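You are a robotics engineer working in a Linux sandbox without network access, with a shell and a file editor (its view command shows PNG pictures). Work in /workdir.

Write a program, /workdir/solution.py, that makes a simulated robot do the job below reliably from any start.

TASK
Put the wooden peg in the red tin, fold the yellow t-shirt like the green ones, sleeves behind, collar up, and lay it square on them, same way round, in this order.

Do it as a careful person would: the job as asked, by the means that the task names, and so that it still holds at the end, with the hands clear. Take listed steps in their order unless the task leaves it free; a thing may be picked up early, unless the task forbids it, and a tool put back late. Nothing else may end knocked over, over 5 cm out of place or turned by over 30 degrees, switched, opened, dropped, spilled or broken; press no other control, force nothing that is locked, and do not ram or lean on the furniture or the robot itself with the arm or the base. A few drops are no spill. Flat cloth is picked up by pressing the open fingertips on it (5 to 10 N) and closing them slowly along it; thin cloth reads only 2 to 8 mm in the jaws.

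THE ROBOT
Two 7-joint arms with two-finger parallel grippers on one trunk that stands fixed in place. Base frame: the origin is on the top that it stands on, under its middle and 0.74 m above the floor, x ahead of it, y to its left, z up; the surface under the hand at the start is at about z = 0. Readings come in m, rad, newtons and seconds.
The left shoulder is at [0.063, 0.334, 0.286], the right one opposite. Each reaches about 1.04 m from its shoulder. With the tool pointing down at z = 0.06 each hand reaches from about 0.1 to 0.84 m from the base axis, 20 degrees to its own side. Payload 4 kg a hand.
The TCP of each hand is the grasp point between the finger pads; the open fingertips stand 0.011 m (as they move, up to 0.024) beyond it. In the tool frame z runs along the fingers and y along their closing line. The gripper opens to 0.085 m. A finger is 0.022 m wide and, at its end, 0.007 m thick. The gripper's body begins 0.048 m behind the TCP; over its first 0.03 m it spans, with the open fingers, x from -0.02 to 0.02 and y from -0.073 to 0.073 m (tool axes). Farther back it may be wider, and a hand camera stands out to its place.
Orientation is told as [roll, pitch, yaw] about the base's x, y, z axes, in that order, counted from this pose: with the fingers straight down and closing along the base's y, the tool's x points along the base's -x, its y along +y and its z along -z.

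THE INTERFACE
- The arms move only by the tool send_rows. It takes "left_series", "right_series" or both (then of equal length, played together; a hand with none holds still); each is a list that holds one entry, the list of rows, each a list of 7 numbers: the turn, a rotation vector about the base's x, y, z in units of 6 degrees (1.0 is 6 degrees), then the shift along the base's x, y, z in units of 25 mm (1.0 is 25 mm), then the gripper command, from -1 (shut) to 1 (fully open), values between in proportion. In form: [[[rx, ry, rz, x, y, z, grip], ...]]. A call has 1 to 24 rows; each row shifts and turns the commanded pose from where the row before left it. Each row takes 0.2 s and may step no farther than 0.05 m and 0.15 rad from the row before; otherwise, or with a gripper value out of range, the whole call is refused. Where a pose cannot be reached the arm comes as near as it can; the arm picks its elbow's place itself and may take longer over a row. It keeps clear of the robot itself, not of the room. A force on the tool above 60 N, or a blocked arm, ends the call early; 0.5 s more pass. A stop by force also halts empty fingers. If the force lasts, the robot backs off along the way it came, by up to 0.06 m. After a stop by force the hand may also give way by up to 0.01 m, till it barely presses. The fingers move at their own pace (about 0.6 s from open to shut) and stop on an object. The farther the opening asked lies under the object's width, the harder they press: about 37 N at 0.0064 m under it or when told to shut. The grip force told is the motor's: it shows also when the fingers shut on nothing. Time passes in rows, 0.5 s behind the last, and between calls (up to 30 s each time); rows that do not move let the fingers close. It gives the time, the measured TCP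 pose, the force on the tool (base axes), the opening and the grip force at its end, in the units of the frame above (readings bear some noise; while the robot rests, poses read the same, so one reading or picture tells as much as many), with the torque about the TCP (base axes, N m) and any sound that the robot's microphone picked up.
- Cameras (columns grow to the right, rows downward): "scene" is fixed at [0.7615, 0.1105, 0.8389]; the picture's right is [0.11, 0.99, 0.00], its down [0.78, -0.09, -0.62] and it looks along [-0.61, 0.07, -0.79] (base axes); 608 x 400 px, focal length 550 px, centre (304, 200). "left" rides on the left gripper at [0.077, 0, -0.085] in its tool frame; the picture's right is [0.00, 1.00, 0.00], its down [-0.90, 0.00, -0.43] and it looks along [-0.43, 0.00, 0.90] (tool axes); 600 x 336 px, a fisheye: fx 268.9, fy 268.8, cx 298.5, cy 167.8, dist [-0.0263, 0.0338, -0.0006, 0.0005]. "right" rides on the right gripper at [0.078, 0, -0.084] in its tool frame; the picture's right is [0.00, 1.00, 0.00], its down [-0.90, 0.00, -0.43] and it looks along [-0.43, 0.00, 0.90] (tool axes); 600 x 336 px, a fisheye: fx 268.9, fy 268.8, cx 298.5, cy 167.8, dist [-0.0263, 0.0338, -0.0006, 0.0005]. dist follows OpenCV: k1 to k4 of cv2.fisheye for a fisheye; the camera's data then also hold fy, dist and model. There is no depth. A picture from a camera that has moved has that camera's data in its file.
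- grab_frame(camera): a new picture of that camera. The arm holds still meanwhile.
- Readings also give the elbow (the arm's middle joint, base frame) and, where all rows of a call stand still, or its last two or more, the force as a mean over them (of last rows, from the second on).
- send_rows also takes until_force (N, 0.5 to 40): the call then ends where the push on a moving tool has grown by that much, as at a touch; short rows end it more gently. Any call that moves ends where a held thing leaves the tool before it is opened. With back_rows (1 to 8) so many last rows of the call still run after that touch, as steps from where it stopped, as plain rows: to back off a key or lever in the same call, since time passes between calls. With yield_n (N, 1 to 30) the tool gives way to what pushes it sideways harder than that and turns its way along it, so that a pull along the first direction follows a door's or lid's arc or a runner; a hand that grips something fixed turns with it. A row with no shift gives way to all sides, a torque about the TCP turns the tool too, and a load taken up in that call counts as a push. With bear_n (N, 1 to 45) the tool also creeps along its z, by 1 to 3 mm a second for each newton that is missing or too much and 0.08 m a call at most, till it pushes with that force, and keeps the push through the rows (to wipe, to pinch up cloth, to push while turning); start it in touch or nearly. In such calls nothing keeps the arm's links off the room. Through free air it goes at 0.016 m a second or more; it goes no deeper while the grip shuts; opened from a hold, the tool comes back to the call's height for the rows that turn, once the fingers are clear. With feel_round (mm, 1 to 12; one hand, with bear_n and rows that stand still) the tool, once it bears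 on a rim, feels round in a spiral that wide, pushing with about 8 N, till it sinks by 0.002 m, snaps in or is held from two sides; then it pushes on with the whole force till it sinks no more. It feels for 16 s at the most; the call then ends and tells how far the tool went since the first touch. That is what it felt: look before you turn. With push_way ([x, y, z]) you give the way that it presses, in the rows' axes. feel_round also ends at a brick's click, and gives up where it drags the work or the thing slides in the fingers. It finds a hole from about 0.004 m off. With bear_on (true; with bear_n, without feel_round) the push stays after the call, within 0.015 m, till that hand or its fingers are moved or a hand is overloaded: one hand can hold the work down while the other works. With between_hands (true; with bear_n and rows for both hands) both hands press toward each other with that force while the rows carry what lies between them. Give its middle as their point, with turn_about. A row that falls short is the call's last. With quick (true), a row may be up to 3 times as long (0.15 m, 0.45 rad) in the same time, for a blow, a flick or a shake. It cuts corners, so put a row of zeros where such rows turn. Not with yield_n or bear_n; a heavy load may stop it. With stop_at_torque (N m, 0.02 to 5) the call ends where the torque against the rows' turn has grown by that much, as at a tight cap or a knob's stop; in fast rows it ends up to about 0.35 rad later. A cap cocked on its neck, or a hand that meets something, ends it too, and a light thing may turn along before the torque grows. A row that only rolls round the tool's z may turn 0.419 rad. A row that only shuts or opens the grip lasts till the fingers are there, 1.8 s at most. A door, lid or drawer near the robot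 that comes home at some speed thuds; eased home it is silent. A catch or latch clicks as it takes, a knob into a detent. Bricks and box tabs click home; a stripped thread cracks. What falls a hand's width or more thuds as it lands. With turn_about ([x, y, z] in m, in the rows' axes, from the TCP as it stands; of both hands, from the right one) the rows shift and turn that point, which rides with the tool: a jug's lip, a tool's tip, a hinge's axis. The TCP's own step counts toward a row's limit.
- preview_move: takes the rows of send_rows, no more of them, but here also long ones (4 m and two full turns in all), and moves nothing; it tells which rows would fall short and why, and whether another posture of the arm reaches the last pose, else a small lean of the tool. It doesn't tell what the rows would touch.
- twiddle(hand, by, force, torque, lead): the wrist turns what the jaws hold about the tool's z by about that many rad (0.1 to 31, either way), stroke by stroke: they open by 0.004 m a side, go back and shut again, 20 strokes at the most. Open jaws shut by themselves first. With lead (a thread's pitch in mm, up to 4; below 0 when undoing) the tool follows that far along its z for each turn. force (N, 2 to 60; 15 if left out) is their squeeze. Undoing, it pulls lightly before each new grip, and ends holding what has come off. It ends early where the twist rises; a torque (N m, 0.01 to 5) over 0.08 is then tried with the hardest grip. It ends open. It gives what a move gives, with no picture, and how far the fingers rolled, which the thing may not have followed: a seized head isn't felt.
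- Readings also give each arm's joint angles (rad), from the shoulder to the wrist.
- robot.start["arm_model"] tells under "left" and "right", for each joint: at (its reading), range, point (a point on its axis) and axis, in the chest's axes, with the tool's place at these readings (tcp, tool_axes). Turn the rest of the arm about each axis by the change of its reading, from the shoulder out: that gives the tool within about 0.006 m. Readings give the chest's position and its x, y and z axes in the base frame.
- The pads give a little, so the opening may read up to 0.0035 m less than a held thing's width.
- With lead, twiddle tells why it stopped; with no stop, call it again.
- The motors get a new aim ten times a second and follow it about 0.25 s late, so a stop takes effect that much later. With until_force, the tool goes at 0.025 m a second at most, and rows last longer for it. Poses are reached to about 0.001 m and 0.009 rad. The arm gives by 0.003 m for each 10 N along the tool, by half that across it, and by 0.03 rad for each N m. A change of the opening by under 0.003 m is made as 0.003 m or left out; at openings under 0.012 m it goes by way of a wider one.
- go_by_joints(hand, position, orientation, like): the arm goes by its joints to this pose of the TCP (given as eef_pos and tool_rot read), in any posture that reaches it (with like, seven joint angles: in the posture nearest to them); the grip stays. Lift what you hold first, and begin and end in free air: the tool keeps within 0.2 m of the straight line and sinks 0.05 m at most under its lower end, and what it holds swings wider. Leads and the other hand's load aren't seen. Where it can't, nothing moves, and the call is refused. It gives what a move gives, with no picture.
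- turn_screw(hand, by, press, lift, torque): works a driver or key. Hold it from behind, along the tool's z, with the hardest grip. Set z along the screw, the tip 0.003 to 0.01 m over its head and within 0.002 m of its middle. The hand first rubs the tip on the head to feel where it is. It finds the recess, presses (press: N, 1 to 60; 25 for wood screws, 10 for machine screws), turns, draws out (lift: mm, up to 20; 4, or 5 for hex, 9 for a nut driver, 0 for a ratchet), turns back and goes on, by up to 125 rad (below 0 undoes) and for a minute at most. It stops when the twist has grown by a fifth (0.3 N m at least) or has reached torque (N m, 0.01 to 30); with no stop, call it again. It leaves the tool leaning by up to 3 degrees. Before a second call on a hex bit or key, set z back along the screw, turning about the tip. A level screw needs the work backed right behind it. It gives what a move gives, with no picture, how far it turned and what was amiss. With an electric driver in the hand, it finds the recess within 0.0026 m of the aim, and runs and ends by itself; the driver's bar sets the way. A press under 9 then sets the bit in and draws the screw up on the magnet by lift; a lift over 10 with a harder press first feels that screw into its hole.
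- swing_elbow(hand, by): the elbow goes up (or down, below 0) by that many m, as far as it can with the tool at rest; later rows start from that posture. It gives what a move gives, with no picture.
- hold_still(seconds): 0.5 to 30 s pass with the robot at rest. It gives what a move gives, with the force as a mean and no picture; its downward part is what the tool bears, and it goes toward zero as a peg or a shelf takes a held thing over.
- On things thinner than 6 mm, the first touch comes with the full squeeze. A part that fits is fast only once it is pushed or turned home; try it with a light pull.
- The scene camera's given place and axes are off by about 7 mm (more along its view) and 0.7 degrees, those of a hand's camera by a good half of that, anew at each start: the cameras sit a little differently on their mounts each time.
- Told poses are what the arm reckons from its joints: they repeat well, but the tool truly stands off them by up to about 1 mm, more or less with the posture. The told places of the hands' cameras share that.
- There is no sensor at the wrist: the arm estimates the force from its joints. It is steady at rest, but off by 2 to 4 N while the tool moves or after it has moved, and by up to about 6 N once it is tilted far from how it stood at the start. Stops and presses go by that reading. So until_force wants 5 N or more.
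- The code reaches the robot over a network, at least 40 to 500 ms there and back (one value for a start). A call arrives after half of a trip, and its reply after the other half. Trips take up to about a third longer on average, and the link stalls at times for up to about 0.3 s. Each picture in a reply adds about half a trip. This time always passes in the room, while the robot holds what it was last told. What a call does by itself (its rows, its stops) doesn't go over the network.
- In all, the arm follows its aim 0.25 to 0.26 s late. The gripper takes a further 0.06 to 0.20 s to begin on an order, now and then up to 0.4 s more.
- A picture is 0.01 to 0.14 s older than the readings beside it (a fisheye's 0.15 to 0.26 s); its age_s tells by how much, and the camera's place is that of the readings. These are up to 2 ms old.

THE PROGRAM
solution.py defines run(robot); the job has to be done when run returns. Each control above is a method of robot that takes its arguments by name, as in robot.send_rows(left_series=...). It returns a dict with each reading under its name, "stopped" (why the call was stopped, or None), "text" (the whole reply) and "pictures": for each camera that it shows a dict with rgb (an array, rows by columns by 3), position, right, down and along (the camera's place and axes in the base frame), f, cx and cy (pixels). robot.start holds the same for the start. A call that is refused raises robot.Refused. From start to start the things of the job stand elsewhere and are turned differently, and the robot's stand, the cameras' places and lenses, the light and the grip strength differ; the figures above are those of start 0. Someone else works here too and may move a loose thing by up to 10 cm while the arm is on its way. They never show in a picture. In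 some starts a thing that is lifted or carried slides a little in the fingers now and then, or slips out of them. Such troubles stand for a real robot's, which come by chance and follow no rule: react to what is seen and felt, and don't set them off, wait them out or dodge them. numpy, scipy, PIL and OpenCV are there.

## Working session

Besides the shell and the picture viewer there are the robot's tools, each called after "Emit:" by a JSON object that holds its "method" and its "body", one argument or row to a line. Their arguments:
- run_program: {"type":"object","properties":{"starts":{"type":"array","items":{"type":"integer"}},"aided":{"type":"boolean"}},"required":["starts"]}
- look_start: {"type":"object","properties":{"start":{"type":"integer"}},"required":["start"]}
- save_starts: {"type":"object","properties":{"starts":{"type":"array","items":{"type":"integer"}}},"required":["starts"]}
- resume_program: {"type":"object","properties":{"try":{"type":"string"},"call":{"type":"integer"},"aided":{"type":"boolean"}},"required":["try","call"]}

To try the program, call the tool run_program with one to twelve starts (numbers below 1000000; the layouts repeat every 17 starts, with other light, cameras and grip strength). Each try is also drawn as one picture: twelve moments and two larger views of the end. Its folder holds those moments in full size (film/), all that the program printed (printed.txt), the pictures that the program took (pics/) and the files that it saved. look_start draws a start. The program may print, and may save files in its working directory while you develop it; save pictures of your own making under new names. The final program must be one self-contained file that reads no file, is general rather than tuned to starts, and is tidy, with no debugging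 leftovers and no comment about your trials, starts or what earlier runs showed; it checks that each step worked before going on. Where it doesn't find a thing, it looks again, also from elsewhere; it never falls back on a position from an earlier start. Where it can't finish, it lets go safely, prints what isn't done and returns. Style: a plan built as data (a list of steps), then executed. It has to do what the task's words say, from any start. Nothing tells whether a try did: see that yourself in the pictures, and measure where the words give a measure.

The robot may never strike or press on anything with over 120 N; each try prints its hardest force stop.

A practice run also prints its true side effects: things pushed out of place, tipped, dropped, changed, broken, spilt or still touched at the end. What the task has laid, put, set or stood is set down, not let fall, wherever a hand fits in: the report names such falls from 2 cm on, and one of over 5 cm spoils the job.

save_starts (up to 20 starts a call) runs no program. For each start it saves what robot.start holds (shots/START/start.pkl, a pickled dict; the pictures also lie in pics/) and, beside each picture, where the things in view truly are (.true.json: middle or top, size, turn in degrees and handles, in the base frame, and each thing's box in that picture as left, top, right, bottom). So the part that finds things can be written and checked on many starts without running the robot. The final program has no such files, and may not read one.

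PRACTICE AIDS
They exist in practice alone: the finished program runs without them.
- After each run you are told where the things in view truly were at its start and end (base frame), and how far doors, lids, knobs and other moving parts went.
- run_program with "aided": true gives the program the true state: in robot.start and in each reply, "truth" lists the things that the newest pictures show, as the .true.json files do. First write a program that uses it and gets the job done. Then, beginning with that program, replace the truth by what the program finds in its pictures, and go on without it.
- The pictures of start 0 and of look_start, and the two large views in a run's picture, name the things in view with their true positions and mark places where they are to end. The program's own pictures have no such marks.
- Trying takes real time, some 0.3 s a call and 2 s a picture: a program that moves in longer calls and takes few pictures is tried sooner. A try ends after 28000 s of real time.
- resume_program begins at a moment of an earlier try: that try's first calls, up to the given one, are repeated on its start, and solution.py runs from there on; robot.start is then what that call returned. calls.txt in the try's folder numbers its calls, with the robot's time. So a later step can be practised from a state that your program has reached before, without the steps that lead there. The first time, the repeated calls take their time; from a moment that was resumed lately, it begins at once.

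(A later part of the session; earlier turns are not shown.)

```bash
cd /workdir; cat src/a_head.py src/b_geom.py src/c_arms.py
```

```text
"""Put the peg in the tin, then fold the yellow t-shirt and lay it on the green ones.

The shirt stays face up throughout.  Each side is folded behind by lifting the shirt
along the fold line and laying it down over the hanging side; the strip is then lifted
across its middle and laid on the pile, so that its lower half comes to lie behind.
"""
from contextlib import suppress
from dataclasses import dataclass, replace
from itertools import product
from typing import Callable

import cv2
import numpy as np
from scipy.ndimage import map_coordinates
from scipy.optimize import least_squares
from scipy.spatial.transform import Rotation

UP = np.array([0.0, 0.0, 1.0])
HANDS = ("left", "right")
OTHER = {"left": "right", "right": "left"}
OPEN = 0.085                # widest opening of the jaws
TIP = 0.024                 # the shut fingertips stand this far beyond the TCP
POST = np.array([-0.03, 0.0, 0.0])     # the robot's post between its arms
TRAVEL_Z = 0.30             # height of the fingertips on long ways
LOW_Z = 0.12                # below this they move in straight lines only


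class Trouble(Exception):
    """A step did not do what it should."""


# ---------------------------------------------------------------- geometry

def unit(v):
    return np.asarray(v, float) / np.linalg.norm(v)


def at(p, z=0.0):
    """The point over p at height z."""
    return np.array([p[0], p[1], z], float)


def compass(angle):
    return np.array([np.cos(angle), np.sin(angle), 0.0])


def bearing(v):
    return float(np.arctan2(v[1], v[0]))


def left_of(v):
    return np.cross(UP, v)


def near_angle(angle, other=0.0, period=2 * np.pi):
    """The angle, moved by whole periods as near to the other as it comes."""
    return other + (angle - other + period / 2) % period - period / 2


def corner(a, b, opposite):
    """The angle between the sides a and b of a triangle."""
    return np.arccos(np.clip((a ** 2 + b ** 2 - opposite ** 2) / (2 * a * b), -1, 1))


@dataclass(frozen=True)
class Pose:
    """Place of the shut fingertips and attitude of a hand that points down.

    heading: the way to the hand's camera side; the jaws close across it.
    lean: tilt of the wrist toward the camera side.  roll: tilt to the left of that.
    """
    tip: np.ndarray
    heading: float
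    lean: float = 0.0
    roll: float = 0.0

    def axes(self):
        turn = Rotation.from_euler("ZXY", [self.heading, -self.roll, self.lean])
        return turn.as_matrix() * [1, -1, -1]

    def tcp(self):
        return self.tip - TIP * self.axes()[:, 2]

    def shifted(self, by):
        return replace(self, tip=self.tip + by)

    def above(self, z):
        return replace(self, tip=at(self.tip, max(z, self.tip[2])))

    def drawn_back(self, by):
        return self.shifted(-by * self.axes()[:, 2])

    def kept_from(self, point, room):
        """The pose, moved level away from the point till it has that much room."""
        away = at(self.tip - point)
        return self.shifted(unit(away) * max(0.0, room - np.linalg.norm(away)))

    def way_to(self, goal, count=6):
        return [Pose.of(numbers) for numbers in np.linspace(self.numbers(), goal.numbers(), count + 1)[1:]]

    def numbers(self):
        return np.array([*self.tip, self.heading, self.lean, self.roll])

    @staticmethod
    def of(numbers):
        return Pose(np.array(numbers[:3]), *numbers[3:])


# ---------------------------------------------------------------- moving

def apart(poses):
    """The hands' poses, the right one moved off if the two would stand close together."""
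    if len(poses) < 2:
        return poses
    return {**poses, "right": poses["right"].kept_from(poses["left"].tip, 0.27)}


class Arms:
    """Both arms: turns paths of poses into rows, and checks that they were followed."""

    REACH = (0.265, 0.715)      # comfortable distances from shoulder to wrist
    WRIST_BEND = 1.9
    SHORT = "a hand fell short of its goal"
    LEANS, ROLLS = (g.ravel() for g in np.meshgrid(np.radians(np.arange(-50, 50.1, 1.0)),
                                                   np.radians(np.arange(-36, 36.1, 1.0))))

    def __init__(self, robot):
        self.robot = robot
        self.now = robot.start
        self.opening = {h: min(OPEN, self.width(h)) for h in HANDS}
        model = {h: robot.start["arm_model"][h] for h in HANDS}
        points = np.array(model["right"]["point"])
        self.upper, self.fore = np.linalg.norm(points[[3, 5]] - points[[1, 3]], axis=1)
        self.hand = np.linalg.norm(model["right"]["tcp"] - points[5]) + TIP
        chest = np.array(robot.start["chest position"])
        self.shoulder = {h: chest + model[h]["point"][1] for h in HANDS}
        self.sense = {h: np.sign(model[h]["axis"][6][2]) for h in HANDS}

    def width(self, hand):
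        return self.now[hand + "_width"]

    def azimuth(self, hand, point):
        return bearing(point - self.shoulder[hand])

    def pose(self, hand):
        """The measured pose; its heading counts the whole turns of the wrist."""
        axes = Rotation.from_euler("xyz", self.now[hand + "_tool_rot"]).as_matrix() * [-1, 1, -1]
        heading, roll, lean = Rotation.from_matrix(axes * [1, -1, -1]).as_euler("ZXY")
        tip = self.now[hand + "_eef_pos"] + TIP * axes[:, 2]
        wrist = self.sense[hand] * self.now[hand + "_joint angles"][6]
        return Pose(tip, near_angle(heading, self.azimuth(hand, tip) + wrist), lean, -roll)

    def unwound(self, hand, pose):
        """The pose with the heading that keeps the wrist inside its range."""
        return replace(pose, heading=near_angle(pose.heading, self.azimuth(hand, pose.tip)))

    def strain(self, hand, tip, heading, lean, roll):
        """How far poses lie outside the arm's comfortable reach or too near the robot itself; 0 if not."""
        ahead = compass(heading)
        back = (np.multiply.outer(np.sin(lean), ahead)
                + np.multiply.outer(np.cos(lean) * np.sin(roll), left_of(ahead))
                + np.multiply.outer(np.cos(lean) * np.cos(roll), UP))
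        wrist = tip + self.hand * back - self.shoulder[hand]
        span, plan = np.linalg.norm(wrist, axis=-1), np.linalg.norm(wrist[..., :2], axis=-1)
        slope = np.arcsin(wrist[..., 2] / span) - corner(self.fore, span, self.upper)
        outward = (wrist * back)[..., :2].sum(-1) / plan
        bend = np.arccos(np.clip(-np.cos(slope) * outward - np.sin(slope) * back[..., 2], -1, 1))

        other, post = (at(p - self.shoulder[hand]) for p in (self.shoulder[OTHER[hand]], POST))
        palm = wrist - (self.hand - 0.12) * back
        camera, beside_post = palm + 0.07 * ahead, wrist * np.clip(wrist @ post / plan ** 2, 0, 1)[..., None]
        crowding = [room - np.linalg.norm((part - thing)[..., :2], axis=-1) for part, thing, room in
                    ((wrist, other, 0.16), (palm, other, 0.135), (camera, other, 0.105),
                     (palm, 0, 0.14), (camera, 0, 0.105), (beside_post, post, 0.11))]
        return np.maximum.reduce([0 * span, self.REACH[0] - span, span - self.REACH[1],
                                  0.3 * (bend - self.WRIST_BEND), *crowding])

    def posture(self, hand, pose):
        """The joint angles with which the arm holds about this pose, elbow up."""
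        wrist = pose.drawn_back(self.hand).tip - self.shoulder[hand]
        span, azimuth, sense = np.linalg.norm(wrist), bearing(wrist), self.sense[hand]
        shoulder = np.arccos(wrist[2] / span) - corner(self.upper, span, self.fore)
        elbow = np.pi - corner(self.upper, self.fore, span)
        angles = [sense * azimuth, shoulder, 0, elbow, 0, min(np.pi - shoulder - elbow, self.WRIST_BEND),
                  sense * (pose.heading - azimuth)]
        return np.clip(angles, -3.0, 3.0).tolist()

    def eased(self, hand, pose, may_roll=False):
        """The pose, tilted no more than is needed to bring it within reach."""
        if not self.strain(hand, pose.tip, pose.heading, pose.lean, pose.roll):
            return pose
        rolls = self.ROLLS if may_roll else np.full_like(self.ROLLS, pose.roll)
        cost = (np.hypot(self.LEANS - pose.lean, rolls - pose.roll)
                + 50 * self.strain(hand, pose.tip, pose.heading, self.LEANS, rolls))
        best = np.argmin(cost)
        return replace(pose, lean=self.LEANS[best], roll=rolls[best])

    def grip_command(self, hand):
        return float(np.clip(2 * self.opening[hand] / OPEN - 1, -1, 1))

    def row(self, hand, a, b):
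        turn = Rotation.from_matrix(b.axes() @ a.axes().T).as_rotvec() / np.radians(6)
        return [*turn.tolist(), *((b.tcp() - a.tcp()) / 0.025).tolist(), self.grip_command(hand)]

    def steps(self, paths, shift, turn):
        """The hands' paths, from where they stand, cut into steps that they take together."""
        out = {h: [self.pose(h)] for h in paths}
        for goals in zip(*paths.values()):
            legs = {h: (out[h][-1], replace(goal, heading=near_angle(goal.heading, out[h][-1].heading)))
                    for h, goal in zip(paths, goals)}
            changes = [b.numbers() - a.numbers() for a, b in legs.values()]
            count = max(max(np.linalg.norm(c[:3]) / shift, np.linalg.norm(c[3:]) / turn) for c in changes)
            for h, (a, b) in legs.items():
                out[h] += a.way_to(b, int(count) + 1)
        return out

    def send(self, rows, **options):
        try:
            self.now = self.robot.send_rows(**{h + "_series": [r] for h, r in rows.items()}, **options)
        except self.robot.Refused as refusal:
            raise Trouble(f"a move was refused: {refusal}")
        return self.now["stopped"]

    def glide(self, paths, speed=0.2, may_roll=False, **options):
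        """Follow equally long lists of poses.  Returns why the move was stopped, or None."""
        paths = {h: [self.eased(h, p, may_roll) for p in path] for h, path in paths.items()}
        steps = self.steps(paths, 0.2 * speed, 0.12)
        count = len(next(iter(steps.values()))) - 1
        for part in np.array_split(np.arange(1, count + 1), -(-count // 24)):
            rows = {}
            for h, poses in steps.items():
                way = [poses[part[0] - 1]] + [poses[i] for i in part]
                rows[h] = [self.row(h, a, b) for a, b in zip(way, way[1:])]
            stopped = self.send(rows, **options)
            if stopped:
                return stopped
            for h, poses in steps.items():
                if np.linalg.norm(self.pose(h).tip - poses[part[-1]].tip) > 0.015:
                    return self.SHORT
        return None

    def move(self, paths, speed=0.2, may_roll=False, exact=True):
        stopped = self.glide(paths, speed, may_roll)
        if stopped and (exact or stopped != self.SHORT):
            raise Trouble(f"a move ended early: {stopped}")

    def swing(self, hand, pose):
        """Go through free air by the joints, so that the arm ends elbow up; by rows if that is refused."""
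        pose = self.eased(hand, pose, may_roll=True)
        attitude = Rotation.from_matrix(pose.axes() * [-1, 1, -1]).as_euler("xyz")
        try:
            self.now = self.robot.go_by_joints(hand=hand, position=pose.tcp().tolist(),
                                               orientation=attitude.tolist(), like=self.posture(hand, pose))
        except self.robot.Refused:
            self.move({hand: [pose]}, may_roll=True, exact=False)
        if self.now["stopped"]:
            raise Trouble(f"a move ended early: {self.now['stopped']}")

    def raise_elbows(self):
        """Bring the elbows, which drift aside on long paths, back up; the hands stay where they are."""
        for hand in HANDS:
            with suppress(self.robot.Refused):
                self.now = self.robot.swing_elbow(hand=hand, by=0.3)

    def open_way(self, hand, ways):
        """The first of the ways that the robot's preview finds in reach; if there is none, the very first."""
        for way in ways:
            poses = [self.pose(hand)] + [self.eased(hand, pose, may_roll=True) for pose in way]
            rows = [self.row(hand, a, b) for a, b in zip(poses, poses[1:])]
            with suppress(self.robot.Refused):
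                if "every row is in reach" in self.robot.preview_move(**{hand + "_series": [rows]})["text"]:
                    return way
        return ways[0]

    def aloof(self, hand, pose, room=0.2):
        """The pose, moved off if it is near the other arm's column."""
        return pose.kept_from(self.shoulder[OTHER[hand]], room)

    def overhead(self, hand, pose):
        """The pose at travelling height, drawn in to where the arm is far from stretched."""
        out = at(pose.tip - self.shoulder[hand])
        return self.aloof(hand, pose.above(TRAVEL_Z).shifted(-unit(out) * max(0.0, np.linalg.norm(out) - 0.66)))

    def travel(self, hand, goal):
        """Go to the goal, or as near as the arm comes: directly if it is near, else up, across and down."""
        here = self.pose(hand)
        turn = abs(goal.heading - here.heading)
        if np.linalg.norm(goal.tip - here.tip) < 0.015 and turn < 0.1:
            return
        far = np.linalg.norm(at(goal.tip - here.tip)) > 0.13 or turn > 0.5
        if far and here.tip[2] < TRAVEL_Z - 0.08:
            rise = [here.above(LOW_Z)] * int(here.tip[2] < LOW_Z) + [self.overhead(hand, here)]
            self.move({hand: rise}, 0.22, may_roll=True, exact=False)
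            if self.pose(hand).tip[2] < LOW_Z:
                homeward = unit(at(self.shoulder[hand] - here.tip))
                self.move({hand: [here.above(LOW_Z + 0.04).shifted(0.12 * homeward)]}, may_roll=True, exact=False)
            if self.pose(hand).tip[2] < LOW_Z:
                raise Trouble(f"the {hand} hand could not rise")
        if far and goal.tip[2] < TRAVEL_Z - 0.08:
            self.swing(hand, self.overhead(hand, goal))
        if far or min(here.tip[2], goal.tip[2]) > LOW_Z:
            self.swing(hand, goal.above(LOW_Z))
        if np.linalg.norm(self.pose(hand).tip - goal.tip) > 0.004:
            self.move({hand: [goal]}, may_roll=True, exact=False)

    def jaws(self, hands, opening, rows=1, **options):
        """Open or shut the jaws evenly over so many rows, the hands standing still."""
        series = {}
        for h in hands:
            before = self.grip_command(h)
            self.opening[h] = opening
            series[h] = [[0.0] * 6 + [float(g)]
                         for g in np.linspace(before, self.grip_command(h), rows + 1)[1:]]
        return self.send(series, **options)

    def back_off(self, hands, rise):
        """Draw the fingers out along their own direction and go up; on a long rise, also apart."""
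        out = {h: self.pose(h).drawn_back(0.03) for h in hands}
        paths = {h: [pose, pose.shifted(min(rise, 0.04) * UP)] for h, pose in out.items()}
        if rise > 0.04:
            for h, pose in apart({h: pose.shifted(rise * UP) for h, pose in out.items()}).items():
                paths[h].append(pose)
        self.move(paths, may_roll=True, exact=False)

    def park(self, hand):
        """Hold an arm up high on its own side, clear of the other one."""
        outward = 0.7 * np.sign(self.shoulder[hand][1])
        self.travel(hand, Pose(at(self.shoulder[hand], 0.62) + 0.47 * compass(outward), outward, -0.6))
```

```bash
cd /workdir; cat src/f_job.py
```

```text
# ---------------------------------------------------------------- the robot at work

EYE = "right"                                   # the hand that does the looking
CAMERA = np.array([0.078, 0.0, -0.084])         # its camera's place in the tool frame
# Viewpoints as x, y, the camera's height, and the hand's heading against the arm's direction.
OVERVIEW = [(0.25, -0.08, 0.55, 2.2), (0.25, -0.08, 0.55, -0.9), (0.48, 0.18, 0.53, -0.5),
            (0.22, 0.22, 0.50, 0.5), (0.30, 0.12, 0.32, 1.6)]
ELSEWHERE = [(0.36, 0.34, 0.42, 0.0), (0.50, -0.10, 0.55, 1.0), (0.35, -0.38, 0.55, 1.2),
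             (0.12, 0.15, 0.45, -0.6)]


class Job:
    """What the steps share: the arms, the camera, and what has been seen so far."""

    def __init__(self, robot):
        self.robot, self.arms, self.lens = robot, Arms(robot), Lens()
        self.last_seen = {}         # by finder: where its thing was
        self.doubted = None         # the measured place that a closer look last spoke against
        self.table_edge = None
        self.pile = None

    def picture(self):
        picture = self.robot.grab_frame(camera=EYE)["pictures"][EYE]
        return {**picture, "opening": self.arms.width(EYE)}

    def look(self, x, y, height, turn=0.0):
        """A picture from straight above the point (x, y)."""
        place = self.arms.aloof(EYE, Pose(np.array([x, y, height]), 0.0), 0.16).tip
        for change in (0, 0.3, -0.3, 0.6, -0.6, 1.0, -1.0, 0):
            pose = Pose(place, self.arms.azimuth(EYE, place) + turn + change, -0.2)
            for _ in range(4):
                pose = self.arms.eased(EYE, pose.shifted(place - pose.tcp() - pose.axes() @ CAMERA), True)
            if (np.linalg.norm(place - pose.tcp() - pose.axes() @ CAMERA) < 0.015
                    and self.arms.strain(EYE, pose.tip, pose.heading, pose.lean, pose.roll) < 0.002):
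                break
        self.arms.travel(EYE, pose)
        return self.picture()

    def chart(self, pictures, z):
        return Chart(self.lens, pictures, z)

    def note(self, finder, pictures, z):
        thing = finder(self.chart(pictures, z))
        if thing is not None:
            self.last_seen[finder] = thing.middle
        return thing

    def locate(self, name, finder, z, height, heading=None):
        """Find a thing, and measure it from straight above; sweep the table if it has gone."""
        viewpoints, sweep = OVERVIEW[1:4] + ELSEWHERE, []
        for _ in range(len(viewpoints) + 3):
            guess = self.last_seen.pop(finder, None)
            if guess is not None:
                turn = 0.0 if heading is None else near_angle(heading - self.arms.azimuth(EYE, guess), 0.3, np.pi)
                pictures, thing = [], None
                for turn in (turn, turn - np.copysign(1.2, turn)):
                    if thing is None:
                        pictures.append(self.look(*guess[:2], height, turn))
                        thing = self.note(finder, pictures, z)
                if thing is not None and np.linalg.norm((thing.middle - guess)[:2]) < 0.13 * height:
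                    return thing
                sweep += pictures
            if finder not in self.last_seen and viewpoints:
                sweep.append(self.look(*viewpoints.pop(0)))
                self.note(finder, sweep, z)
        raise Trouble(f"the {name} was not found")

    def still_there(self, blob, colour, picture):
        """Whether a close picture shows a thing where it was measured; two equal measurements outweigh it."""
        chart = self.chart([picture], blob.middle[2])
        missing = chart.bare() & morph(blob.mask, cv2.MORPH_ERODE, 11)
        astray = morph(colour(chart), cv2.MORPH_OPEN, 3) & ~morph(blob.mask, cv2.MORPH_DILATE, 11)
        wrong = ((missing | astray) & chart.near(picture["position"], 0.2)).sum() * chart.CELL ** 2
        confirmed = self.doubted is not None and np.linalg.norm(blob.middle - self.doubted) < 0.008
        self.doubted = None if confirmed or wrong < 2.5e-4 else blob.middle
        LOG("still_there", wrong, confirmed)
        return self.doubted is None


def survey(job):
    """Look over the table, calibrate the camera on it, and note where things are."""
    job.arms.park("left")
    job.arms.jaws([EYE], OPEN)
    pictures = [job.look(*viewpoint) for viewpoint in OVERVIEW]
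    job.lens.calibrate(pictures)
    pictures = pictures[:-1]
    job.table_edge = find_table_edge(job.chart(pictures, 0.0))
    for viewpoint in ELSEWHERE:
        if job.table_edge is None:
            pictures.append(job.look(*viewpoint))
            job.table_edge = find_table_edge(job.chart(pictures, 0.0))
    for finder, z in ((find_peg, PEG_LEVEL), (find_tin, TIN_HEIGHT), (find_pile, PILE_HEIGHT), (find_cloth, 0.0)):
        job.note(finder, pictures, z)


def check_table_known(job):
    if job.table_edge is None:
        raise Trouble("the table's edge was not found")


def free_hands(job):
    """Set down whatever is held, let go of it, and take the hands away."""
    arms = job.arms
    shut = [h for h in HANDS if arms.opening[h] == 0]
    down = {h: [replace(arms.pose(h), tip=at(arms.pose(h).tip, 0.005))] for h in shut if arms.width(h) > 0.0012}
    if down:
        arms.glide(down, 0.1, may_roll=True, until_force=7)
    let_go(job, [h for h in HANDS if h in shut or arms.pose(h).tip[2] < 0.18])


def let_go(job, hands=HANDS):
    if hands:
        job.arms.jaws(hands, 0.03)
        job.arms.back_off(hands, 0.14)
    job.arms.park("left")
    job.arms.jaws([EYE], OPEN)


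# ---------------------------------------------------------------- the peg

CARRY_HEIGHT = TIN_HEIGHT + 0.008       # of the peg over where it lies or will lie


def see_tin(job):
    return job.locate("tin", find_tin, TIN_HEIGHT, 0.34)


def see_peg(job):
    return job.locate("peg", find_peg, PEG_LEVEL, 0.34)


def lies_in(peg, tin):
    ahead, aside = Frame(tin.middle, tin.axis).measure(peg.outline)
    return np.abs(ahead).max() < tin.length / 2 + 0.002 and np.abs(aside).max() < tin.width / 2


def holds_peg(job):
    return 0.007 < job.arms.width(EYE) < 0.03


def put_poses(job, tin, lean):
    """The ways to set the peg down along the tin's middle; a rolled hand keeps off the rim."""
    for flip, roll in product((1, -1), np.radians(np.arange(-24, 25, 3))):
        frame = Frame(tin.middle, flip * tin.axis)
        tip = frame.point(0, -0.02 * np.sin(roll), 0.007 + 0.011 * abs(np.sin(lean)))
        yield job.arms.unwound(EYE, Pose(tip, bearing(frame.axis), lean, roll))


def effort(job, pose):
    """How far a pose is from upright, and how hard the arm finds it."""
    arms = job.arms
    return (np.hypot(pose.lean, pose.roll) + max(0.0, abs(pose.heading - arms.azimuth(EYE, pose.tip)) - 2.0)
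            + 30 * arms.strain(EYE, pose.tip + 0.06 * UP, pose.heading, pose.lean, pose.roll))


def ways_to_peg(job, peg, tin):
    """Ways to grasps across the peg's middle; first come those that best suit its place and the tin's."""
    arms, options = job.arms, []
    here = arms.pose(EYE)
    for lean in np.radians(np.arange(-36, 37, 6)):
        to_put = min(effort(job, put) for put in put_poses(job, tin, lean))
        for flip, roll in product((1, -1), (0.0, 0.22, -0.22)):
            tip = at(peg.middle, 0.003 + 0.011 * abs(np.sin(lean)) + 0.02 * abs(roll))
            take = arms.unwound(EYE, Pose(tip, bearing(flip * peg.axis), lean, roll))
            ready = take.shifted(0.07 * UP)
            beside = arms.aloof(EYE, ready)
            options.append((effort(job, take) - abs(lean) + abs(roll) + to_put,
                            here.way_to(beside.above(0.18), 3) + [beside, ready, take]))
    return [way for _, way in sorted(options, key=lambda option: option[0])]


def take_peg(job, peg, tin):
    """Look again from close by, then grasp and lift the peg.  Returns the lean of the grasp."""
    arms = job.arms
    *way, take = arms.open_way(EYE, ways_to_peg(job, peg, tin))
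    arms.move({EYE: way}, may_roll=True)
    seen = job.note(find_peg, [job.picture()], PEG_LEVEL)
    if seen is None or np.linalg.norm(seen.middle - peg.middle) > 0.015 or abs(seen.axis @ peg.axis) < 0.98:
        raise Trouble("the peg no longer lies where it was seen")
    take = replace(take, tip=at(seen.middle, take.tip[2]),
                   heading=near_angle(bearing(seen.axis), take.heading, np.pi))
    arms.opening[EYE] = 0.05
    arms.move({EYE: [take.shifted(0.05 * UP)]}, may_roll=True)
    arms.glide({EYE: [take]}, 0.1, may_roll=True, until_force=10)
    arms.jaws([EYE], 0.0)
    arms.move({EYE: [arms.pose(EYE).shifted((CARRY_HEIGHT + 0.003) * UP)]}, 0.1, may_roll=True)
    if not holds_peg(job):
        raise Trouble("the peg is not in the fingers")
    return take.lean


def bring_peg(job, tin, lean):
    """Carry the peg over the tin at an even, low height.  Returns the pose to set it down in."""
    arms = job.arms
    start = arms.aloof(EYE, arms.pose(EYE))
    puts = sorted(put_poses(job, tin, lean), key=lambda put: effort(job, put) + 0.02 * abs(put.heading - start.heading))
    *way, put = arms.open_way(EYE, [[start, *start.way_to(put.shifted(CARRY_HEIGHT * UP)), put] for put in puts])
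    try:
        arms.move({EYE: way}, 0.15, may_roll=True)
    finally:
        job.last_seen[find_peg] = arms.pose(EYE).tip
    if not holds_peg(job):
        raise Trouble("the peg has left the fingers")
    return put


def peg_offset(job, peg, picture):
    """How far the held peg's middle lies ahead of the fingertips, judged by its free end."""
    pose = job.arms.pose(EYE)
    chart = job.chart([picture], pose.tip[2] + PEG_LEVEL)
    ahead, aside = Frame(at(pose.tip, chart.z), compass(pose.heading)).measure(chart.points)
    end = morph(chart.wooden(), cv2.MORPH_OPEN, 3) & (np.abs(aside) < 0.012) & (np.abs(ahead - 0.055) < 0.04)
    return np.clip(np.percentile(ahead[end], 99) - peg.length / 2, -0.03, 0.03) if end.sum() > 15 else 0.0


def set_peg_down(job, peg, tin, lean):
    """Carry the peg into the tin, and let go of it only when it is down."""
    arms = job.arms
    for _ in range(4):
        put = bring_peg(job, tin, lean)
        picture = job.picture()
        if job.still_there(tin, Chart.red, picture):
            LOG("peg offset", peg_offset(job, peg, picture), put)
            put = put.shifted(-peg_offset(job, peg, picture) * compass(put.heading))
            arms.move({EYE: [put.shifted(CARRY_HEIGHT * UP)]}, may_roll=True)
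            arms.glide({EYE: [put.shifted(-0.001 * UP)]}, 0.1, may_roll=True, until_force=7)
            if not holds_peg(job) or arms.pose(EYE).tip[2] < put.tip[2] + 0.014:
                arms.jaws([EYE], 0.028)
                arms.back_off([EYE], 0.07)
                arms.jaws([EYE], OPEN)
                return
            arms.back_off([EYE], 0.03)
        tin = see_tin(job)
        job.last_seen[find_peg] = arms.pose(EYE).tip
    raise Trouble("the peg could not be brought down into the tin")


def put_peg_in_tin(job):
    tin, peg = see_tin(job), see_peg(job)
    LOG("tin", tin.middle, bearing(tin.axis), tin.length, tin.width, "peg", peg.middle, bearing(peg.axis), peg.length)
    if not lies_in(peg, tin):
        set_peg_down(job, peg, tin, take_peg(job, peg, tin))


def check_peg_in_tin(job):
    tin, peg = see_tin(job), see_peg(job)
    LOG("tin", tin.middle, bearing(tin.axis), tin.length, tin.width, "peg", peg.middle, bearing(peg.axis), peg.length)
    if not lies_in(peg, tin):
        raise Trouble("the peg does not lie in the tin")


# ---------------------------------------------------------------- handling cloth


def holds_cloth(job, hand):
    return 0.0012 < job.arms.width(hand) < 0.016


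def pinch(job, spots, cloth, opening=0.04):
    """Press the open fingertips on the cloth and close them along it, in each hand's spot."""
    arms, press = job.arms, dict(bear_n=7, push_way=[0, 0, -1])
    ready = {h: arms.eased(h, spots[h]).drawn_back(0.13) for h in HANDS}
    for hand in (EYE, "left"):
        arms.travel(hand, apart(ready)[hand])
    arms.opening = dict.fromkeys(HANDS, opening)
    arms.move({h: [ready[h]] for h in HANDS})
    if not job.still_there(cloth, Chart.yellow, job.picture()):
        raise Trouble("the t-shirt no longer lies where it was seen")
    hands = list(HANDS)
    for _ in range(3):
        arms.move({h: [spots[h].shifted(0.012 * UP)] for h in hands}, 0.15)
        arms.jaws(hands, opening, 8, **press)
        arms.jaws(hands, 0.0, 4, **press)
        arms.glide({h: [spots[h].shifted(0.025 * UP)] for h in hands}, 0.06)
        hands = [h for h in HANDS if not holds_cloth(job, h)]
        if not hands:
            return
        arms.jaws(hands, opening)
        arms.back_off(hands, 0.01)
    raise Trouble("the fingers did not catch the cloth")


def carry(job, spots, stations, speed, may_roll=False):
    """Move the line of cloth between the hands through the stations, and see that neither has lost it.

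    A station is the line's middle, its direction from the right hand to the left, its length,
    and a roll of the hands.  The hands turn with the line.
    """
    first = bearing(spots["left"].tip - spots["right"].tip)
    paths = {h: [replace(spots[h], tip=middle + sign * way * length / 2, roll=roll,
                         heading=spots[h].heading + near_angle(bearing(way) - first))
                 for middle, way, length, roll in stations]
             for h, sign in (("left", 1), ("right", -1))}
    stopped = job.arms.glide(paths, speed, may_roll)
    job.last_seen[find_cloth] = sum(job.arms.pose(h).tip for h in HANDS) / 2
    if stopped or not all(holds_cloth(job, h) for h in HANDS):
        raise Trouble(f"the cloth was not carried through: {stopped or 'it left the fingers'}")


def by_hand(job, one, other):
    """Give each of two poses to the hand on whose side it lies."""
    right, left = sorted((one, other), key=lambda pose: pose.tip[1])
    return {h: job.arms.unwound(h, pose) for h, pose in (("right", right), ("left", left))}


# ---------------------------------------------------------------- the shirt

SHIRT_LENGTH = 0.487        # from the collar's points to the hem
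SHIRT_HALF_WIDTH = 0.18
FOLD = 0.098                # from the shirt's middle line to each side fold
SHOULDER_INSET = 0.05       # the pinches' distances from the ends of a side fold
HEM_INSET = 0.018
GRIP_ASIDE = 0.068          # the last fold's pinches, from the middle line
SPLAY = 0.2                 # there the wrists lean away from each other
ROLL, EARLY, KEEP = 0, 1, 0
STEER = 0.3                 # leaning them this much farther keeps the hanging sides shut


def see_shirt(job):
    """The shirt with its collar and hem."""
    for turn in (0.0, 1.0, 2.0):
        cloth = job.locate("yellow t-shirt", find_cloth, 0.004, 0.55, bearing(job.table_edge.axis) + turn)
        shirt = find_shirt(cloth)
        if shirt:
            return shirt
    raise Trouble("the t-shirt's collar and hem were not made out")


def see_pile(job):
    job.pile = job.locate("pile of green t-shirts", find_pile, PILE_HEIGHT, 0.45)
    LOG("pile", job.pile.middle, np.degrees(bearing(job.pile.frame.axis)), job.pile.length, job.pile.width)
    return job.pile


def see_layout(job):
    """The measures of the shirt, which has to lie flat at its full length."""
    layout = measure_layout(see_shirt(job))
    LOG("layout", round(layout.length, 3), np.array([layout.edge[-1], layout.edge[1], layout.reach[-1], layout.reach[1]]), half_widths(layout.frame, layout.blob, (0.07, 0.15, 0.25, 0.35, 0.45)))
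    if not abs(layout.length - SHIRT_LENGTH) < 0.04:
        raise Trouble("the t-shirt does not lie flat")
    return layout


def work_place(job, shirt, pile):
    """Where the first fold is to lie: along the table's edge, clear of the pile and the arms."""
    edge = job.table_edge
    along = left_of(edge.axis) * np.sign(left_of(edge.axis) @ shirt.collar.axis)
    line = Frame(edge.point(-0.017), along)
    line = Frame(line.point(line.measure(shirt.blob.middle)[0]), along)
    columns = [at(job.arms.shoulder[h]) + 0.048 * compass(a) for h in HANDS for a in np.arange(0, 6.3, 0.3)]
    things = np.vstack([pile.blob.outline, columns])
    ahead = line.measure(things)[0][(line.origin - things) @ edge.axis < 2 * FOLD + 0.066]
    low, high = max(ahead[ahead < 0], default=-np.inf), min(ahead[ahead > 0], default=0.3)
    gap = np.clip((high - low - SHIRT_LENGTH) / 2, 0.01, 0.03)
    return Frame(line.point(min(high, 0.36) - gap - SHIRT_LENGTH), along)


def fold_first_side(job):
    """Lift the shirt by the fold line on the table edge's side, and lay it out over that side."""
    pile, shirt, front = see_pile(job), see_shirt(job), job.table_edge.axis
    place = work_place(job, shirt, pile)
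    side = int(np.sign(left_of(place.axis) @ front))
    hem = shirt.hem[side]
    spots = by_hand(job, Pose(shirt.collar.point(SHOULDER_INSET, side * FOLD), bearing(shirt.collar.axis)),
                    Pose(hem.point(SHIRT_HALF_WIDTH - FOLD, -side * HEM_INSET), bearing(side * left_of(hem.axis))))
    pinch(job, spots, shirt.blob)
    span = spots["left"].tip - spots["right"].tip
    middle, way = spots["right"].tip + span / 2, place.axis * np.sign(place.axis @ span)
    length = SHIRT_LENGTH - SHOULDER_INSET - HEM_INSET
    goal = place.point(SHOULDER_INSET + length / 2)
    held = {h: replace(spots[h], heading=near_angle(bearing(span), spots[h].heading, np.pi)) for h in HANDS}
    carry(job, held, [(at(middle, 0.06), unit(span), min(np.linalg.norm(span) + 0.01, length), 0),
                      (at(goal + ((middle - goal) @ front - 0.07) * front, 0.2), way, length - 0.025, 0),
                      (at(goal - 0.24 * front, 0.37), way, length, 0),
                      (at(goal - 0.285 * front, 0.35), way, length, 0)], 0.2)
    carry(job, held, [(at(goal - back * front, z), way, length, side * roll) for back, z, roll in
                      ((0.285, 0.285, 0), (0.15, 0.135, 0.1), (0.04, 0.04, 0.15), (0, 0.02, 0.15))], 0.15)
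    let_go(job)
    job.last_seen[find_cloth] = place.point(SHIRT_LENGTH / 2) - 0.15 * front


def sticks_out(layout):
    return sum(layout.reach.values()) > 2 * FOLD + 0.05


def fold_wide_side(job):
    """Lift the fold line of the side that sticks out, swing it inward till that side hangs, and lay it back."""
    layout = see_layout(job)
    if not sticks_out(layout):
        return
    frame, side = layout.frame, max(layout.reach, key=layout.reach.get)
    narrow = np.clip(sum(layout.edge.values()) - SHIRT_HALF_WIDTH, FOLD - 0.01, SHIRT_HALF_WIDTH)
    at_hem = FOLD + narrow - layout.edge[-side]
    spots = by_hand(job, Pose(frame.point(SHOULDER_INSET, side * FOLD), bearing(frame.axis)),
                    Pose(frame.point(layout.length - HEM_INSET, side * at_hem), bearing(frame.axis)))
    pinch(job, spots, layout.blob)
    span = spots["left"].tip - spots["right"].tip
    middle, inward = spots["right"].tip + span / 2, -side * left_of(frame.axis)
    carry(job, spots, [(at(middle + shift * inward, z), unit(span), np.linalg.norm(span) + 0.005, 0) for shift, z in
                       ((0.03, 0.07), (0.09, 0.14), (0.16, 0.17), (0.17, 0.13), (0.09, 0.065), (0, 0.015))], 0.13)
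    let_go(job)
    job.last_seen[find_cloth] = frame.point(layout.length / 2)


def check_sides_behind(job):
    if sticks_out(see_layout(job)):
        raise Trouble("a side of the t-shirt still sticks out")


def grips_across(job, middle, way, goal, goal_way):
    """Both hands' pinches across the strip, facing so that the wrists can follow its turn."""
    arms, options = job.arms, []
    turn = near_angle(bearing(goal_way) - bearing(way))
    for facing in (1, -1):
        spots, worst = {}, 0.0
        for h, sign in (("left", 1), ("right", -1)):
            pose = arms.unwound(h, Pose(middle + sign * GRIP_ASIDE * way, bearing(facing * way), facing * sign * SPLAY))
            wrist = np.array([pose.heading - arms.azimuth(h, pose.tip), pose.heading + turn - arms.azimuth(h, goal)])
            whole = near_angle(wrist.mean()) - wrist.mean()
            spots[h], worst = replace(pose, heading=pose.heading + whole), max(worst, *np.abs(wrist + whole))
        options.append((worst + 0.3 * facing, spots))
    return min(options, key=lambda option: option[0])[1]


def lay_on_pile(job):
    """Lift the strip across its middle and lay it on the pile, the loose ends first."""
    layout, pile = see_layout(job), see_pile(job)
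    strip, length, width = square_up(layout.blob, Frame(layout.blob.middle, layout.frame.axis))
    LOG("strip", np.array([length, width, *strip.measure(layout.frame.origin)]), half_widths(strip, layout.blob, (-0.18, -0.1, 0, 0.1, 0.2)))
    sense = np.sign(left_of(pile.frame.axis)[1])
    way, goal_way, gap = sense * left_of(strip.axis), sense * left_of(pile.frame.axis), 2 * GRIP_ASIDE
    middle, goal, high = strip.point(0.001), pile.frame.point(-0.13), PILE_HEIGHT + 0.28
    spots = grips_across(job, middle, way, goal, goal_way)
    steered = {h: replace(pose, lean=pose.lean + np.copysign(STEER, pose.lean)) for h, pose in spots.items()}
    forward = np.sign(left_of(compass(spots["left"].heading)) @ strip.axis)
    halfway = at((middle + goal) / 2 + 0.08 * unit(middle + goal), high)
    lay = [(pile.frame.point(ahead, 0, PILE_HEIGHT + z), goal_way, gap, forward * roll * ROLL) for ahead, z, roll in
           ((-0.122, 0.223, 0), (0.0, 0.099, 0), (0.072, 0.04, 0.5), (0.104, 0.019, 1))]
    pinch(job, spots, layout.blob, 0.06)
    carry(job, spots, [(at(middle, 0.15), way, gap, 0)], 0.15)
    carry(job, steered if EARLY else spots, [(at(middle, high), way, gap, 0), (halfway, unit(way + goal_way), gap, 0)], 0.15)
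    job.arms.raise_elbows()
    carry(job, steered, [(at(goal, high - 0.01), goal_way, gap, 0)], 0.15)
    job.arms.raise_elbows()
    job.picture()  # LOG
    carry(job, steered, lay[:2], 0.12, may_roll=True)
    carry(job, steered if KEEP else spots, lay[2:], 0.12, may_roll=True)
    let_go(job)
    job.last_seen[find_cloth] = pile.middle


def check_on_pile(job):
    """The folded shirt has to cover the pile, its edges on the pile's and its collar at the same end."""
    pile, cloth = job.pile, job.locate("yellow t-shirt", find_cloth, PILE_HEIGHT + 0.02, 0.45)
    ahead, aside = pile.frame.measure(cloth.outline)
    LOG("result", np.round([ahead.min(), ahead.max(), aside.min(), aside.max()], 3), half_widths(pile.frame, cloth, (-0.08, -0.04, 0, 0.05, 0.1)))
    off = np.abs([-ahead.min() - pile.length / 2, ahead.max() - pile.length / 2,
                  -aside.min() - pile.width / 2, aside.max() - pile.width / 2]).max()
    if off > 0.025:
        raise Trouble(f"an edge of the t-shirt lies {100 * off:.1f} cm off the pile's")
    collar = find_collar(cloth.chart, cloth)
    LOG("collar", off, collar and (pile.frame.measure(collar.origin), collar.axis @ pile.frame.axis))
    if collar is None or collar.axis @ pile.frame.axis < 0.9 or abs(pile.frame.measure(collar.origin)[1]) > 0.03:
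        raise Trouble("the collar does not show where the pile's does")


# ---------------------------------------------------------------- the plan

@dataclass
class Step:
    name: str
    act: Callable       # both take the job, and raise Trouble where something is amiss
    check: Callable
    attempts: int


PLAN = [
    Step("look over the table", survey, check_table_known, 2),
    Step("put the peg in the tin", put_peg_in_tin, check_peg_in_tin, 8),
    Step("lay the t-shirt out with one side behind", fold_first_side, see_layout, 4),
    Step("fold its other side behind", fold_wide_side, check_sides_behind, 4),
    Step("fold it in half and lay it on the pile", lay_on_pile, check_on_pile, 3),
]


def perform(job, step):
    """Do the step and check it; after a trouble, free the hands and try again."""
    for _ in range(step.attempts):
        try:
            step.act(job)
            step.check(job)
            return True
        except Trouble as trouble:
            print(f"Trying to {step.name}: {trouble}.")
            LOG("TROUBLE", step.name, trouble)
        try:
            free_hands(job)
        except Trouble as trouble:
            print(f"Freeing the hands: {trouble}.")
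    return False


def run(robot):
    job = Job(robot)
    for number, step in enumerate(PLAN):
        if not perform(job, step):
            print("Not done:", "; ".join(step.name for step in PLAN[number:]) + ".")
            return
    print("Done: the peg is in the tin and the t-shirt lies folded on the pile.")
```

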